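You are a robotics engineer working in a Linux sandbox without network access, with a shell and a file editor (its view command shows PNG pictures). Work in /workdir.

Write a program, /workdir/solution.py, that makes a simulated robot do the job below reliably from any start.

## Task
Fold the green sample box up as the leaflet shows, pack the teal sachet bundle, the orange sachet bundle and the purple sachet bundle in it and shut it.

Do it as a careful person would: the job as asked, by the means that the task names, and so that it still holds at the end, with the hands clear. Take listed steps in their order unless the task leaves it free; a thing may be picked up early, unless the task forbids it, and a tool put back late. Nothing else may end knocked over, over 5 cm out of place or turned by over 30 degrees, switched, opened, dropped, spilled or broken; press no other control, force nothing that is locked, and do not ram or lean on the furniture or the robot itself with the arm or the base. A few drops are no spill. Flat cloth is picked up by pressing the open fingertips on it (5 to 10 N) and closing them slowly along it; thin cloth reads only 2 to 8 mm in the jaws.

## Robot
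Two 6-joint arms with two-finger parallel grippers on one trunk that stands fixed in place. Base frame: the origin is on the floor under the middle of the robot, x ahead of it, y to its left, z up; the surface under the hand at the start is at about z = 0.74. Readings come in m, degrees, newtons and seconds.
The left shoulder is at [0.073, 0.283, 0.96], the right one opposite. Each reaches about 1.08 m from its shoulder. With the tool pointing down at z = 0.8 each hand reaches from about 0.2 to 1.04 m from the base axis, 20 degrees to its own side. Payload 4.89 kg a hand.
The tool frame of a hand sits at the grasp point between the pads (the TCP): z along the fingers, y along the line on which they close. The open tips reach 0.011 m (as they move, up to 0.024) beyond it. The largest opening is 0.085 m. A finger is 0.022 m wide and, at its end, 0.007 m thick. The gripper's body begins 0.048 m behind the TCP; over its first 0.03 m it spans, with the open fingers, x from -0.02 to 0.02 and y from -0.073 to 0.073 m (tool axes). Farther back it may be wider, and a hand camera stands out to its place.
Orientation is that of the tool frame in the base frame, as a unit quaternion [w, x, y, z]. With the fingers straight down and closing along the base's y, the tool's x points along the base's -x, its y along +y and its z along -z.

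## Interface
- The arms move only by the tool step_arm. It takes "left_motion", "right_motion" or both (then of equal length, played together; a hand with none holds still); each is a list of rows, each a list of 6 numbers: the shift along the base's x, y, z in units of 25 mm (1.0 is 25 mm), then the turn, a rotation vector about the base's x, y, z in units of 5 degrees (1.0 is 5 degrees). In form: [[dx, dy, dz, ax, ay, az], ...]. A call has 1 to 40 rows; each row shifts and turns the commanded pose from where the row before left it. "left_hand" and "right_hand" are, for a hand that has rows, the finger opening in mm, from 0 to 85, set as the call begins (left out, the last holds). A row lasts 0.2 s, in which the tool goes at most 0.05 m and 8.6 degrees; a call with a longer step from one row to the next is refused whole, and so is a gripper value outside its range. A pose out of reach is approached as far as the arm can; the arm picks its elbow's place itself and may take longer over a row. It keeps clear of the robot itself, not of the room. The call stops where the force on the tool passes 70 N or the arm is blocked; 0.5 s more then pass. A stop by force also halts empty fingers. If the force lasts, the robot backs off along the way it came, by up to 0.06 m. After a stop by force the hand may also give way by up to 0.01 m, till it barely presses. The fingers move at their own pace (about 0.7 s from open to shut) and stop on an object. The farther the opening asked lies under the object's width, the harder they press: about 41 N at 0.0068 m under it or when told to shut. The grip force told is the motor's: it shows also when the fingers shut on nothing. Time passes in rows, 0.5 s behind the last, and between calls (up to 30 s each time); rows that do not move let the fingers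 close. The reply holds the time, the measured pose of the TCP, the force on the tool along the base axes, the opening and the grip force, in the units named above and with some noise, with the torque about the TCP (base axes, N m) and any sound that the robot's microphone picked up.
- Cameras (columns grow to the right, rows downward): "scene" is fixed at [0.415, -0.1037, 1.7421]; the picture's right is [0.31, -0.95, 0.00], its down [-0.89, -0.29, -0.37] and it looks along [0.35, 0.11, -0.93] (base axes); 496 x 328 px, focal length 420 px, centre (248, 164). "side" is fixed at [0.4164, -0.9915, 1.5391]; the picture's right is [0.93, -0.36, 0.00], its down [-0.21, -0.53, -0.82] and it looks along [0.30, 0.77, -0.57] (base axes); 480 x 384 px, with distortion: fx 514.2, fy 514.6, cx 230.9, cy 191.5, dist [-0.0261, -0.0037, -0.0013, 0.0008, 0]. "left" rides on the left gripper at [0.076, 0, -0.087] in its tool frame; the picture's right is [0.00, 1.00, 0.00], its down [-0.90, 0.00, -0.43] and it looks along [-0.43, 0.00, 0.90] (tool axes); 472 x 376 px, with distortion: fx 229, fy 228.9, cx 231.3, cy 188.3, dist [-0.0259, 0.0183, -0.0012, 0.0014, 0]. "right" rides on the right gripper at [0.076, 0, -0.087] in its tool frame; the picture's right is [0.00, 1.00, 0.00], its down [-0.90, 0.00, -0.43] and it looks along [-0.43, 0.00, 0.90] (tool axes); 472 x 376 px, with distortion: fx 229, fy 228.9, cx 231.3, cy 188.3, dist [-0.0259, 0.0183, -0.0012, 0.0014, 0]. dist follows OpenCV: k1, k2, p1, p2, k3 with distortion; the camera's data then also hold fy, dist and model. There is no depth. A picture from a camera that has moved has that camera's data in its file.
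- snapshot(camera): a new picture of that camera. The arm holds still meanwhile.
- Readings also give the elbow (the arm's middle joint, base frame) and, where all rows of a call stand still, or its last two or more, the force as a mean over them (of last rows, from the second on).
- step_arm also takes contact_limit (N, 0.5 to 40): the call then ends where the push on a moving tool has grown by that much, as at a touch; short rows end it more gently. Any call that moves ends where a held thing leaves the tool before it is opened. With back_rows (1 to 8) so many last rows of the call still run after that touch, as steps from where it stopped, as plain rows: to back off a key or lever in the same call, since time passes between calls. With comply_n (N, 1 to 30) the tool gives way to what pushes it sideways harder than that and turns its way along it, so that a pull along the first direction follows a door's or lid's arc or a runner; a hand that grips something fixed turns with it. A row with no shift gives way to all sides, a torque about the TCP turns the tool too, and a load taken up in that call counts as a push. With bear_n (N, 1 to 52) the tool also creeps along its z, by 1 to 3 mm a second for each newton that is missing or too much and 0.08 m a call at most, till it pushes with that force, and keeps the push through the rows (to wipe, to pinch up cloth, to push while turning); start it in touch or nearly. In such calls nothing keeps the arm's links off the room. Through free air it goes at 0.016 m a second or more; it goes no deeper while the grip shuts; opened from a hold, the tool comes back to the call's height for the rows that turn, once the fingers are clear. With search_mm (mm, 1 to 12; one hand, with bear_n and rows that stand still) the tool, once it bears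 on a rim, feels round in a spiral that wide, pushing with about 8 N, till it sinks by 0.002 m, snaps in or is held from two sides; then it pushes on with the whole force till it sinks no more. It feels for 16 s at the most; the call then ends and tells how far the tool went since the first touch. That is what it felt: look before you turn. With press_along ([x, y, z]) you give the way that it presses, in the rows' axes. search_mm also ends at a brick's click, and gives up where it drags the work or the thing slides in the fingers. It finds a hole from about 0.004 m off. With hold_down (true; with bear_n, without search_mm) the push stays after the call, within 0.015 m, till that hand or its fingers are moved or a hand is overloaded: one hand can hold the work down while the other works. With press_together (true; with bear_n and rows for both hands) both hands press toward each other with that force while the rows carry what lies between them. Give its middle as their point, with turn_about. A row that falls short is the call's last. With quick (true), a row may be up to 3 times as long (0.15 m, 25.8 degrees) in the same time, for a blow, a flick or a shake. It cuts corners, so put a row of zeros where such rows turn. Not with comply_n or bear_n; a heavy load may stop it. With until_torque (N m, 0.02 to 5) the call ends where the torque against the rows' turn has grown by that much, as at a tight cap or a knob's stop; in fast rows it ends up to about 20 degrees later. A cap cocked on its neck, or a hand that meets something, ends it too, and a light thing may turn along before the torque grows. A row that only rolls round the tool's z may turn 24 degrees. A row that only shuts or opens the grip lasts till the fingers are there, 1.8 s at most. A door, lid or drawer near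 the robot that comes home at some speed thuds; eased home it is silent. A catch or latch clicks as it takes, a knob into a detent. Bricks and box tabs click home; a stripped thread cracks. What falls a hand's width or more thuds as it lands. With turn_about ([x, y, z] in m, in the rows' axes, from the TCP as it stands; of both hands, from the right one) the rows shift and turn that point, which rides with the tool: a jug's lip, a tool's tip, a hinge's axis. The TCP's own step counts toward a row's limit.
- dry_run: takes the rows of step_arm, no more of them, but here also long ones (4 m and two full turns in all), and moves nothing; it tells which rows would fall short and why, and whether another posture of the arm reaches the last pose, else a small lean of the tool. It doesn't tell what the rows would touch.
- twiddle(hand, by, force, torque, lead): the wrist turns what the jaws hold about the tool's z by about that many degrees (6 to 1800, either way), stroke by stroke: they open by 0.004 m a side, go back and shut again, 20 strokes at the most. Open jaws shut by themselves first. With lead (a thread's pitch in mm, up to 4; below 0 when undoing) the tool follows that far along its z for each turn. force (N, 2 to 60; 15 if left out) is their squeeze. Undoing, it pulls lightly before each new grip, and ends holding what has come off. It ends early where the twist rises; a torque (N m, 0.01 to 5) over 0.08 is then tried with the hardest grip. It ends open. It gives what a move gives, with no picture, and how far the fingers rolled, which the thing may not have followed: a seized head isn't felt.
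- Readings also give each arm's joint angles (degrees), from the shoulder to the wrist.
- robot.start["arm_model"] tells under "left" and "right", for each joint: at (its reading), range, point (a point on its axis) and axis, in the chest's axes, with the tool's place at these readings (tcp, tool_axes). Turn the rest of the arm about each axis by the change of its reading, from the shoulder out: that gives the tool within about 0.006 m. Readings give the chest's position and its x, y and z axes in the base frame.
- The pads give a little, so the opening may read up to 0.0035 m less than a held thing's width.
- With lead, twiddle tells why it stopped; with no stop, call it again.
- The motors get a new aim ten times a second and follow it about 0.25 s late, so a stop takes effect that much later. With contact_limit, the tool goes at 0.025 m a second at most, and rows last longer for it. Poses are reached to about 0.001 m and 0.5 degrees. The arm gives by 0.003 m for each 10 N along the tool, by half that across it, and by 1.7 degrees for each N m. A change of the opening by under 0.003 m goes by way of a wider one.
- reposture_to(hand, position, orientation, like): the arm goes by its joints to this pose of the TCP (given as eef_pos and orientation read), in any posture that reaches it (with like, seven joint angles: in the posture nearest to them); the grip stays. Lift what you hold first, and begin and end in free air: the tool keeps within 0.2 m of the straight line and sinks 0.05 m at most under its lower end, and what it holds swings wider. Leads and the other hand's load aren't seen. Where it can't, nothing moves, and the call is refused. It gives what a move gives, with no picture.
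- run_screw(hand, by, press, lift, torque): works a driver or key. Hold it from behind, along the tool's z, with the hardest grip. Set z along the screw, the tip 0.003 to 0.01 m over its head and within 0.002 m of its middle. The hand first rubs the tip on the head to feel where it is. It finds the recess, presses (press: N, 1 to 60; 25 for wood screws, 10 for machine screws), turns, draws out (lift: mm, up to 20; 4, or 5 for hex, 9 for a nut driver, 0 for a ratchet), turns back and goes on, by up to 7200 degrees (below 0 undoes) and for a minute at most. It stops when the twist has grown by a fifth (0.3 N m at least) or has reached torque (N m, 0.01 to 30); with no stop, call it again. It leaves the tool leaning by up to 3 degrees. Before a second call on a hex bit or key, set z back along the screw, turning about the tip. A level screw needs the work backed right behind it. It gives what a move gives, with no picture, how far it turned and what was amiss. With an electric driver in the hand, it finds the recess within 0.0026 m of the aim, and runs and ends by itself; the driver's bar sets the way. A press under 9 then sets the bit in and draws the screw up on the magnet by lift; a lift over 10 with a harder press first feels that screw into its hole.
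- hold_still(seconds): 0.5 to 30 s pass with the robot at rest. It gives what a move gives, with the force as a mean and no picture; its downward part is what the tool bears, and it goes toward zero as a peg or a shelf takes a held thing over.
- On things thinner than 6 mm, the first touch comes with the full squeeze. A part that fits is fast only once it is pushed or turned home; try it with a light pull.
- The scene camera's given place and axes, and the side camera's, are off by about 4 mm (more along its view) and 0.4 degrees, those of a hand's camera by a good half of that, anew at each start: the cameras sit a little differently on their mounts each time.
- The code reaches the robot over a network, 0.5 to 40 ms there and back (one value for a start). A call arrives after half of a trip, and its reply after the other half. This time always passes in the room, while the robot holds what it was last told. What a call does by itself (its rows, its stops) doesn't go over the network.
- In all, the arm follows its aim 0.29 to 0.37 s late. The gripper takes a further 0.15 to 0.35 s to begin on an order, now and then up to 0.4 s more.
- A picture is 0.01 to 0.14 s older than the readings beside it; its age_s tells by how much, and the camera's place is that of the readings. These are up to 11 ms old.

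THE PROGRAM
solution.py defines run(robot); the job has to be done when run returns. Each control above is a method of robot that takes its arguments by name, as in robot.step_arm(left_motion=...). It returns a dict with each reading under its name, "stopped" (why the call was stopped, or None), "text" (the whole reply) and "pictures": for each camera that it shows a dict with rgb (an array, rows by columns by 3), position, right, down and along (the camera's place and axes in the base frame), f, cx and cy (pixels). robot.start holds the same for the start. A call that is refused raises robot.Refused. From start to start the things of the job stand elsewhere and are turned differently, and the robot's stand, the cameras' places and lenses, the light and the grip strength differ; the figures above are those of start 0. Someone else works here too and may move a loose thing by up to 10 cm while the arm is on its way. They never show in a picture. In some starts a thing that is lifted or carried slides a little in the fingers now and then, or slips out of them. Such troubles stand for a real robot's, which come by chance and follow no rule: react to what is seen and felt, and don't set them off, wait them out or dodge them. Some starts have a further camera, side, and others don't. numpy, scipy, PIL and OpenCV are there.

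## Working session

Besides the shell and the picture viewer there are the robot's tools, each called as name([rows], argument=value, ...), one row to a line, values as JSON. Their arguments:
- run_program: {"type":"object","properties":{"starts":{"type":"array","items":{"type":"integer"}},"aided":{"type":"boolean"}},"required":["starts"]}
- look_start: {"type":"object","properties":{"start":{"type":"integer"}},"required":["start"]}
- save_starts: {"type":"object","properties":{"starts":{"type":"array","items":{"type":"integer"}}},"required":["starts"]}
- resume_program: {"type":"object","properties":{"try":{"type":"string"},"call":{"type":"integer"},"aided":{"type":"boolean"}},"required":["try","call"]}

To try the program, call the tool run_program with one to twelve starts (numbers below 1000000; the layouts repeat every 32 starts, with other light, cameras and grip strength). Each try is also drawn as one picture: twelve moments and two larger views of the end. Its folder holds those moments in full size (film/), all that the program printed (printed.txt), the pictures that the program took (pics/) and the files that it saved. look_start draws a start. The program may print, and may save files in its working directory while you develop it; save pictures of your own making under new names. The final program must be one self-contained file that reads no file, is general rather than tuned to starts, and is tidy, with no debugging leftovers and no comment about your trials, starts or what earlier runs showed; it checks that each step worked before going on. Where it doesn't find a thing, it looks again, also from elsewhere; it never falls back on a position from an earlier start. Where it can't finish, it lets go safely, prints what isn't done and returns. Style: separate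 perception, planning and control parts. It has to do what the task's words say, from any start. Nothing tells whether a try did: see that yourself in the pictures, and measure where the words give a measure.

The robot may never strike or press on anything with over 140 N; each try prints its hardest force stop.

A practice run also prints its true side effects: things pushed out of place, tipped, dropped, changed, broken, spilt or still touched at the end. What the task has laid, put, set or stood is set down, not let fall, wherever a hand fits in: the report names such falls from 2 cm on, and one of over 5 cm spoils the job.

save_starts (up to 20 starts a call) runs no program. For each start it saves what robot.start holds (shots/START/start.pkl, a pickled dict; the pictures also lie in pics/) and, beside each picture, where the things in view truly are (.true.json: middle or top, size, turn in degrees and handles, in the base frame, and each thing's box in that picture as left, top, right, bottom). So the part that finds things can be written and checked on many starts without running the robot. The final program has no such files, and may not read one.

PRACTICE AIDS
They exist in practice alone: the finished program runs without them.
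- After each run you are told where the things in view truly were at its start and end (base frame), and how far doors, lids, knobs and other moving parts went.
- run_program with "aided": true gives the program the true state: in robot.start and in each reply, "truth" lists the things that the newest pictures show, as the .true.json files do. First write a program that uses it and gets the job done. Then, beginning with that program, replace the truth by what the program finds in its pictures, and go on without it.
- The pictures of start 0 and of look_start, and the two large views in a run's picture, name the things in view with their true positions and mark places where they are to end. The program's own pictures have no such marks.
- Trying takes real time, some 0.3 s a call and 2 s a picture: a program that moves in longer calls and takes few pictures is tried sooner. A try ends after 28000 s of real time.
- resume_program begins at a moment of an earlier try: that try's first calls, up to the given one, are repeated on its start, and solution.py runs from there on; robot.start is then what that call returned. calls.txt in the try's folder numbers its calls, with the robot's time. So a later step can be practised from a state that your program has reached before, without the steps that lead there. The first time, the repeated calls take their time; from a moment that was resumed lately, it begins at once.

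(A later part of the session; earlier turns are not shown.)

View /workdir/dev/a.png

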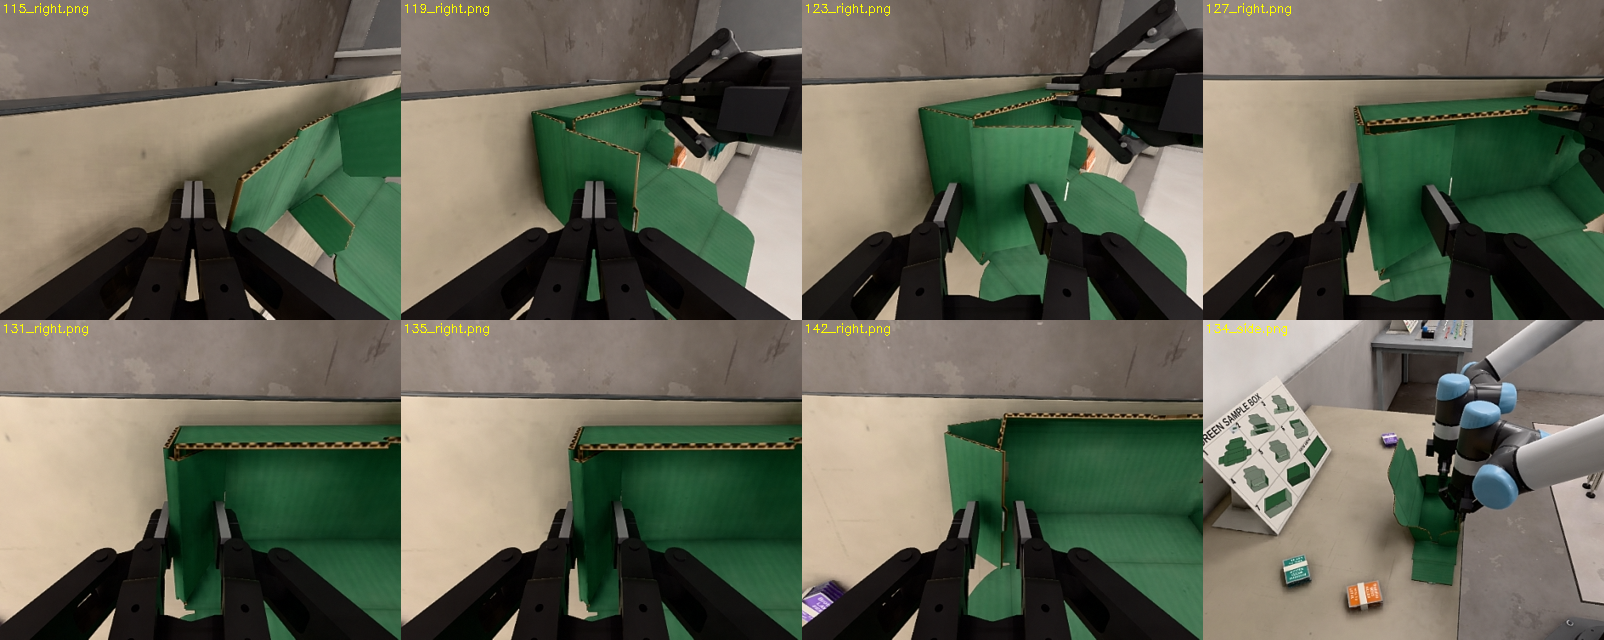

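```bash
cd /workdir; ls; ls src dev runs | head -100; cat src/a_geometry.py
```

```text
__pycache__
dev
exp.py
lib0.py
pics
runs
shots
solution.py
src
start0
dev:
__pycache__
a.png
b.png
build.py
crop.py
last.sh
mk.py
mock.py
real.py
s0_left.png
s0_right.png
s0_scene.png
s0_side.png
sheet.py
st_S1.pkl
st_S2.pkl
st_S3.pkl
st_S4.pkl
vis.py

runs:
003_start0
004_start0
005_start0
006_start0
007_start0
008_start0
009_start0
010_start0
011_start0
012_start0
013_start0
014_start0
015_start0
016_start0
017_start22
018_start22
019_start22
020_start22
021_start22

src:
a_geometry.py
c_control.py
d_planning.py
e_job.py
"""Fold the green sample box, pack the three sachet bundles in it and shut it.

Lengths are in millimetres and angles in degrees; only Hands and Picture see the robot's own units.
The box frame has its origin on the table under the middle of the box's floor, X along the long
side, Y toward the lid and Z up.
"""
from dataclasses import dataclass, field

import cv2
import numpy as np
from scipy.spatial.transform import Rotation

# ======================================================================================
# Geometry
# ======================================================================================

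X_AXIS, Y_AXIS, Z_AXIS = np.eye(3)
SIDE = {"left": -1, "right": 1}          # sign of X on that side of the box
OTHER = {"left": "right", "right": "left"}


def turn(axis, degrees):
    return Rotation.from_rotvec(np.asarray(axis, float) * np.radians(degrees)).as_matrix()


def sin(degrees):
    return np.sin(np.radians(degrees))


def cos(degrees):
    return np.cos(np.radians(degrees))


def wrap(degrees, period=360.0):
    return (degrees + period / 2) % period - period / 2


def steps(first, last, size):
    """Evenly spaced values from first to last, at most size apart."""
    return np.linspace(first, last, int(np.ceil(abs(last - first) / size)) + 1)


class Pose:
    """A rigid placement: position p and rotation matrix R."""

    def __init__(self, p=(0, 0, 0), R=np.eye(3)):
        self.p, self.R = np.array(p, float), np.array(R, float)

    def __matmul__(self, other):
        return Pose(self.p + self.R @ other.p, self.R @ other.R)

    def __call__(self, points):
        return np.asarray(points, float) @ self.R.T + self.p

    def inverse(self):
        return Pose(-self.R.T @ self.p, self.R.T)

    def shifted(self, x=0.0, y=0.0, z=0.0):
        return Pose(self.p + (x, y, z), self.R)

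    def along(self, distance):
        """Moved along its own z: for a tool, the way that the fingers point."""
        return Pose(self.p + self.R[:, 2] * distance, self.R)

    @property
    def yaw(self):
        return np.degrees(np.arctan2(self.R[1, 0], self.R[0, 0]))


def lying(x, y, z, yaw):
    return Pose((x, y, z), turn(Z_AXIS, yaw))


def about(point, axis, degrees):
    """The motion that turns things about a line."""
    R = turn(axis, degrees)
    return Pose(np.asarray(point, float) - R @ point, R)


# ======================================================================================
# The things of the job
# ======================================================================================

CARD = 3.0                                # thickness; the creases lie at half of it
HALF_WIDTH, HALF_DEPTH, WALL = 108.3, 51.5, 55.0
EAR_X, WING_X, LID_LENGTH = 105.0, 97.0, 99.6
BUNDLE = np.array([69.0, 52.0, 22.0])


@dataclass
class Panel:
    parent: str
    pivot: tuple                          # a point of its crease on the flat blank
    axis: tuple                           # folding up is positive about it
    outline: list


def rectangle(x0, x1, y0, y1):
    return [(x0, y0), (x1, y0), (x1, y1), (x0, y1)]


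def blank_panels():
    """The panels of the blank, each after its parent."""
    top = HALF_DEPTH + WALL
    panels = {
        "floor": Panel("", (0, 0), (1, 0), rectangle(-HALF_WIDTH, HALF_WIDTH, -HALF_DEPTH, HALF_DEPTH)),
        "front": Panel("floor", (0, -HALF_DEPTH), (-1, 0), rectangle(-EAR_X, EAR_X, -top, -HALF_DEPTH)),
        "back": Panel("floor", (0, HALF_DEPTH), (1, 0), rectangle(-EAR_X, EAR_X, HALF_DEPTH, top)),
        "lid": Panel("back", (0, top), (1, 0), rectangle(-WING_X, WING_X, top, top + LID_LENGTH)),
        "flap": Panel("lid", (0, top + LID_LENGTH), (1, 0),
                      [(-93, 206.1), (93, 206.1), (93, 236), (87, 250), (73, 256), (-73, 256), (-87, 250), (-93, 236)]),
    }
    for side, s in SIDE.items():
        def add(name, parent, x, outline):
            panels[f"{side} {name}"] = Panel(parent, (s * x, 0), (0, -s), [(s * u, v) for u, v in outline])

        for wall, t in (("front", -1), ("back", 1)):
            add(f"{wall} ear", wall, EAR_X, [(105, t * 55), (153, t * 55), (153, t * 90), (128, t * 104), (105, t * 104)])
        add("outer", "floor", HALF_WIDTH, rectangle(HALF_WIDTH, 163.4, -52.5, 52.5))
        add("top", f"{side} outer", 163.4, rectangle(163.4, 170, -48.5, 48.5))
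        add("inner", f"{side} top", 170, [(170, -48.5), (224, -46), (224, 46), (170, 48.5)])
        add("wing", "lid", WING_X, [(97, 109), (112, 114), (125, 126), (135, 139), (144, 152), (144, 185), (97, 200)])
    return panels


PANELS = blank_panels()
CREASES = [name for name in PANELS if name != "floor"]


@dataclass
class Box:
    """Where the box is and how far each crease is folded."""
    pose: Pose
    angles: dict = field(default_factory=lambda: dict.fromkeys(CREASES, 0.0))

    def placements(self):
        """For each panel, the motion from its place on the flat blank to where it is now."""
        placed = {"floor": self.pose}
        for name in CREASES:
            panel = PANELS[name]
            placed[name] = placed[panel.parent] @ about((*panel.pivot, CARD / 2), (*panel.axis, 0), self.angles[name])
        return placed


class Unfinished(Exception):
    """The job cannot be carried on; the text tells why."""
```

```bash
cd /workdir; cat src/c_control.py src/d_planning.py
```

```text
# ======================================================================================
# Control
# ======================================================================================

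class Hands:
    """Leads the two tools along paths, which are lists of poses of the TCP in the base frame."""

    def __init__(self, robot):
        self.robot = robot
        self.reply = robot.start
        self.aim = {hand: self.pose(hand) for hand in SIDE}

    def pose(self, hand):
        w, x, y, z = self.reply[f"{hand}_orientation"]
        return Pose(np.array(self.reply[f"{hand}_eef_pos"]) * 1000, Rotation.from_quat([x, y, z, w]).as_matrix())

    def opening(self, hand):
        return self.reply[f"{hand}_opening"] * 1000

    def force(self, hand):
        return np.array(self.reply.get(f"{hand}_mean force", self.reply[f"{hand}_force"]))

    def _call(self, rows, grips, **options):
        arguments = {f"{hand}_motion": np.asarray(motion, float).tolist() for hand, motion in rows.items()}
        arguments.update({f"{hand}_hand": float(width) for hand, width in grips.items()})
        self.reply = self.robot.step_arm(**arguments, **options)
        for hand in rows:
            if self.reply["stopped"] or np.linalg.norm(self.force(hand)) < 2.5:
                self.aim[hand] = self.pose(hand)
        return self.reply["stopped"]

    def follow(self, paths, speed=40.0, swing=8.0, grips=None, **options):
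        """Runs paths of equal length together, by at most speed mm and swing degrees a row.

        Returns why the robot stopped on the way, or None.
        """
        rows = {hand: [] for hand in paths}
        last = {hand: self.aim[hand] for hand in paths}
        for poses in zip(*paths.values()):
            legs = {hand: np.r_[pose.p - last[hand].p, Rotation.from_matrix(pose.R @ last[hand].R.T).as_rotvec(degrees=True)]
                    for hand, pose in zip(paths, poses)}
            longest = max(max(np.linalg.norm(leg[:3]) / speed, np.linalg.norm(leg[3:]) / swing) for leg in legs.values())
            count = max(1, int(np.ceil(longest - 0.02)))
            for hand, leg in legs.items():
                rows[hand] += [leg / count / (25, 25, 25, 5, 5, 5)] * count
            last = dict(zip(paths, poses))
        self.aim.update(last)
        total = len(next(iter(rows.values())))
        for first in range(0, total, 40):
            stopped = self._call({hand: motion[first:first + 40] for hand, motion in rows.items()}, grips or {}, **options)
            if stopped:
                return stopped
        self.aim.update({hand: last[hand] for hand in paths if np.linalg.norm(self.force(hand)) >= 2.5})
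        return None

    def move(self, hand, *path, grip=None, **how):
        return self.follow({hand: list(path)}, grips=None if grip is None else {hand: grip}, **how)

    def grip(self, hand, width, rows=4):
        self._call({hand: np.zeros((rows, 6))}, {hand: width})

    def touch_down(self, hand, pose, beyond=8.0, limit=3.0):
        """Lowers the tool to a pose and a little beyond; tells whether it met something."""
        return self.move(hand, pose.shifted(z=-beyond), speed=3.0, contact_limit=limit) is not None

    def hold_down(self, hand, force):
        """Keeps the tool pushing straight down till that hand is moved again."""
        self._call({hand: np.zeros((8, 6))}, {}, bear_n=force, hold_down=True, press_along=[0, 0, -1])
        self.aim[hand] = self.pose(hand)

    def wait(self, seconds):
        self.reply = self.robot.hold_still(seconds=seconds)
# ======================================================================================
# Planning: tool poses in the box frame
# ======================================================================================

def tip_length(opening):
    """How far the fingertips reach beyond the TCP."""
    return np.interp(opening, [0, 20, 40, 60, 85], [24, 24, 22.4, 19, 10.9])


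def facing(spin=0.0, lean_x=0.0, lean_y=0.0):
    """A tool that points down and leans toward X and Y. Unspun, it closes along X with its camera toward -Y."""
    up = np.array([np.tan(np.radians(lean_x)), np.tan(np.radians(lean_y)), 1.0])
    lean = Rotation.align_vectors([up], [Z_AXIS])[0].as_matrix()
    return lean @ turn(Z_AXIS, spin) @ np.array([[0, -1, 0], [-1, 0, 0], [0, 0, -1]])


def tips(x, y, z, R, opening=0.0):
    """The tool pose that has the middle between the fingertips at a point."""
    return Pose((x, y, z), R).along(-tip_length(opening))


def pushing(point, normal, R, opening=0.0):
    """The tool pose at which a fingertip touches a surface at a point; normal looks at the finger."""
    toward = -R.T @ normal
    corner = np.array([11 * np.tanh(4 * toward[0]), (opening / 2 + 5) * np.tanh(8 * toward[1]), tip_length(opening) - 4])
    return Pose(np.asarray(point) - R @ corner + 4 * np.linalg.norm(toward[1:]) * np.asarray(normal), R)


def panel_push(name, point, angles, R, opening=0.0):
    """The tool pose that pushes on the outside of a panel, at a point of the flat blank, with creases at these angles."""
    box = Box(Pose())
    box.angles.update(angles)
    placed = box.placements()[name]
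    return pushing(placed((*point, 0)), -placed.R[:, 2], R, opening)


def front_pinch(hand, angle, x, height=24.0):
    """The tool pose that has the front wall between its pads."""
    upright = tips(x, -HALF_DEPTH, height, facing(90 * SIDE[hand]))
    return about((0, -HALF_DEPTH, CARD / 2), X_AXIS, 90 - angle) @ upright


def resting(hand):
    """Beside the box and above it, with the camera turned to it."""
    return tips(230 * SIDE[hand], -40, 170, facing())


def straddle(s, x, z, lean, opening):
    """The open tool over a side wall, with the inner edge of its outer fingertip at (x, z)."""
    return tips(s * (x - opening / 2 * cos(lean)), 0, z + opening / 2 * sin(lean), facing(0, s * lean), opening)


def in_pocket(pocket, gap, z):
    x, y, out_x, out_y = pocket
    return tips(x + gap * out_x, y + gap * out_y, z, facing())
```

```bash
cd /workdir; cat src/e_job.py; cat dev/real.py; cat solution.py
```

```text
# ======================================================================================
# The job
# ======================================================================================

CREASING = 4.0                            # seconds for which a crease is kept bent, so that it takes a set


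class Job:
    def __init__(self, robot):
        self.hands = Hands(robot)
        self.eyes = Eyes(robot)
        self.box = None

    def go(self, hand, *path, **how):
        """Moves a hand along poses given in the box frame."""
        return self.hands.move(hand, *(self.box.pose @ pose for pose in path), **how)

    def go_both(self, left, right, **how):
        return self.hands.follow({"left": [self.box.pose @ pose for pose in left],
                                  "right": [self.box.pose @ pose for pose in right]}, **how)

    def here(self, hand):
        return self.box.pose.inverse() @ self.hands.aim[hand]

    def look(self):
        self.box = self.eyes.box()

    def hold(self, hand, x, y, R, opening=85, force=35, over=80):
        """Pins the card to the table with two fingertips."""
        pose = tips(x, y, CARD, R, opening)
        self.go(hand, pose.shifted(z=over), grip=opening)
        self.go(hand, pose.shifted(z=10), speed=20)
        self.hands.touch_down(hand, self.box.pose @ pose)
        self.hands.hold_down(hand, force)

    def slide(self, pockets, path):
        start = self.box.pose
        def caged(pose, gap, z):
            return {hand: [place @ in_pocket(pocket, gap, z) for place in pose] for hand, pocket in pockets.items()}
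        self.hands.follow(caged([start], 8, 60), grips={"left": 0, "right": 0})
        self.hands.follow(caged([start], 8, 7), speed=20)
        for hand in SIDE:
            self.hands.touch_down(hand, caged([start], 8, 0)[hand][0], limit=2)
            print(hand, self.hands.pose(hand).p, self.hands.force(hand))
        self.hands.follow(caged([start], 1, -0.5), speed=4)
        self.mark("caged")
        self.hands.follow(caged(path, 1, -0.5), speed=12, swing=4)
        self.mark("slid")
        self.hands.follow(caged(path[-1:], 8, 1), speed=8)
        self.hands.follow(caged(path[-1:], 8, 100))

    def fold_front(self):
        arc = [panel_push("front", (50, -97), {"front": angle}, facing(0, 8, np.interp(angle, [20, 100], [-48, -28])))
               for angle in steps(-15, 142, 5)]
        self.go("right", arc[0].shifted(y=-35, z=80), grip=0)
        self.hold("left", -35, 8, facing())
        self.go("right", arc[0].shifted(y=-35), arc[0], speed=15)
        self.go("right", *arc)
        self.hands.wait(CREASING)
        self.mark("front bent")
        self.go("right", *arc[:15:-1])
        self.go("right", arc[16].shifted(y=-25, z=70), resting("right"))
        self.go("left", self.here("left").shifted(z=90))

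    def pinch_front(self, hand, x):
        angle = self.box.angles["front"]
        pose = front_pinch(hand, angle, x)
        self.go(hand, pose.along(-65), grip=35)
        self.go(hand, pose, speed=20)
        self.hands.grip(hand, 0)

    def fold_back(self):
        R = facing(0, 52)
        def behind(angle):
            return about((0, HALF_DEPTH, CARD / 2), X_AXIS, angle)((70, 224, -27))
        def sweep(first, last):
            return [tips(*behind(angle), R) for angle in steps(first, last, 5)]
        self.go("right", tips(150, 224, 120, R), grip=0)
        self.pinch_front("left", -20)
        self.go("left", front_pinch("left", 70, -20).shifted(z=25), front_pinch("left", 50, -20).shifted(z=80), speed=10, swing=4)
        self.mark("lifted")
        self.go("right", tips(150, 224, 18, R), tips(70, 224, 18, R), speed=20)
        self.go("left", front_pinch("left", 62, -20).shifted(z=1), speed=10, swing=4)
        self.mark("set down")
        self.hands.grip("left", 35, 2)
        self.go("left", self.here("left").along(-60))
        self.hold("left", -20, -5, facing(), over=100)
        self.mark("held")
        self.go("right", *sweep(13, 88), *sweep(88, 40))
        self.go("left", self.here("left").shifted(z=90))
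        self.mark("first sweep")
        self.look()
        self.hold("left", -185, 0, facing(-90, -20), opening=60, over=95)
        self.go("right", *sweep(40, 146))
        self.hands.wait(CREASING)
        self.mark("back bent")
        self.go("right", *sweep(146, 70))
        self.go("right", self.here("right").shifted(x=130), resting("right"))

    def fold_ears(self, hand):
        s = SIDE[hand]
        for wall, t in (("front", -1), ("back", 1)):
            R = facing(90 * s, 35 * s, -12)
            name = f"{hand} {wall} ear"
            arc = [panel_push(name, (141 * s, 76 * t), {wall: np.interp(angle, [0, 60, 135], [self.box.angles[wall], 88, 74]), name: angle}, R)
                   for angle in steps(-15, 140, 8)]
            self.go(hand, arc[0].shifted(x=55 * s, z=60), arc[0].shifted(x=40 * s), arc[0], grip=0, speed=25)
            self.go(hand, *arc)
            self.hands.wait(CREASING)
            self.mark(name)
            self.go(hand, *arc[:9:-1], arc[9].shifted(x=45 * s, z=50))

    def fold_side(self, hand):
        s, holder = SIDE[hand], OTHER[hand]
        R = facing(0, 40 * s)
        outer, top, inner = (f"{hand} {part}" for part in ("outer", "top", "inner"))
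        self.go(hand, tips(260 * s, -10, 60, R), tips(260 * s, -10, 8, R), grip=0)
        x = -35 * s
        self.pinch_front(holder, x)
        self.go(holder, front_pinch(holder, 65, x).shifted(z=50), speed=10, swing=4)
        self.go(hand, tips(205 * s, -10, 8, R), speed=20)
        self.mark("under")
        self.go(holder, front_pinch(holder, 88, x).shifted(z=-2), speed=10, swing=4)
        self.mark("down")
        R = facing(0, 48 * s)
        self.go(hand, *[panel_push(inner, (202 * s, -10), {outer: angle}, R) for angle in steps(10, 86, 6)])
        self.mark("raised")
        self.go(hand, straddle(s, 147, 54, 48, 46), grip=46)
        self.go(hand, straddle(s, 128, 53, 48, 46), straddle(s, 110, 45, 48, 46), speed=5)
        self.mark("over")
        self.go(hand, *[straddle(s, 110, np.interp(lean, [14, 48], [36, 45]), lean, 46) for lean in steps(48, 14, 4)])
        self.mark("straddle")
        self.go(hand, straddle(s, 110, 32, 7, 33), grip=33)
        self.mark("c1")
        self.go(hand, straddle(s, 110, 26, 0, 22), grip=22)
        self.mark("c2")
        self.go(hand, straddle(s, 110, 22, 0, 12), grip=12)
        self.mark("closing")
        self.hands.grip(hand, 0)
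        self.mark("squeezed")
        self.hands.grip(hand, 22, 2)
        self.go(hand, tips(105 * s, 0, 90, facing()), resting(hand))
        self.hands.grip(holder, 30, 2)
        self.go(holder, self.here(holder).along(-70), resting(holder))
        self.mark("side done")
"""harness: job on the real simulator with true state"""
import sys,pickle,time; sys.path.insert(0,'/workdir/dev')
import numpy as np, build
np.set_printoptions(precision=1,suppress=True,linewidth=200)
S=build.module()
def ab(n): return ''.join(w[0] for w in n.split()) if ' ' in n else n
def key(n):
    n=n[17:].replace('lid wing','wing').replace('wall top','top').replace(' wall','').replace('tuck flap','flap')
    return n
class Spy:
    def __init__(s,robot):
        s._r=robot; s.start=robot.start; s.Refused=robot.Refused; s.ang=dict.fromkeys(S.CREASES,0.); s.fresh=set(); s.things={}; s.n=0; s.note(robot.start)
    def note(s,r):
        s.last=r
        if 'truth' in r:
            s.fresh=set()
            for t in r['truth']:
                s.things[t['name']]=t
                if 'now' in t: s.ang[key(t['name'])]=t['now']; s.fresh.add(key(t['name']))
        tx=r.get('text','')
        for l in tx.split('\n'):
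            if any(w in l.lower() for w in('click','thud','sound','short','heard')): print('   TEXT',l[:200])
        if r.get('stopped') and "as much as was asked" not in r["stopped"]: print('   STOP',r['stopped'][:160])
        return r
    def __getattr__(s,k):
        f=getattr(s._r,k)
        def g(*a,**kw): s.n+=1; return s.note(f(*a,**kw))
        return g
    def pose(s):
        b=s.things['green sample box']; A=[(0,0)]; B=[b['centre'][:2]]
        for t in s.last['truth']:
            if 'now' in t:
                k=key(t['name'])
                if k in('front','back','left outer','right outer'): A.append(S.PANELS[k].pivot); B.append(t['pivot'][:2])
        A=np.array(A,float); B=np.array(B)*1000; yaw=b['yaw']
        if len(A)>2:
            a=A-A.mean(0); c=B-B.mean(0); y=np.degrees(np.arctan2((a[:,0]*c[:,1]-a[:,1]*c[:,0]).sum(),(a*c).sum())); yaw+=np.clip(S.wrap(y-yaw),-.5,.5)
        p=(B-A@S.turn(S.Z_AXIS,yaw)[:2,:2].T).mean(0)
        return S.lying(*p,740,yaw)
class TEyes:
    def __init__(s,robot): s.r=robot
    def box(s,*a,**k):
        s.r.snapshot(camera='scene')
        return S.Box(s.r.pose(),dict(s.r.ang))
def mark(j,tag):
    r=j.hands.robot
    if tag in getattr(j,'shoot',()):
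        for c in getattr(j,'cams',('side',)): r.snapshot(camera=c); fr=r.fresh|(fr if c!=getattr(j,'cams',('side',))[0] else set())
        r.fresh=fr
    B=j.box.pose; b=r.things['green sample box']
    d=B.inverse()(np.array(b['centre'])*1000)-[0,0,1.5]
    print(f'#{r.n} {j.hands.reply["time"]:.0f}s {tag} d{d} yaw{S.wrap(b["yaw"]-B.yaw):.0f} t{b["tilt"]}',' '.join(f'{ab(k)}={v:.0f}'+('' if k in r.fresh else '?') for k,v in r.ang.items() if abs(v)>2.5),'FL',B.R.T@j.hands.force('left'),'FR',B.R.T@j.hands.force('right'))
S.Job.mark=mark
def setup(robot,truth=True):
    if truth: S.Eyes=TEyes
    r=Spy(robot); j=S.Job(r); return r,j
import sys; sys.path.insert(0,"/workdir/dev")
from real import *
def run(robot):
    r,j=setup(robot); r.snapshot(camera='side'); j.look(); r.ang['front']=78; j.box.angles['front']=78
    j.shoot=('under','raised','over','straddle','c2','squeezed','side done'); j.cams=('side','right')
    j.fold_side('right')
```

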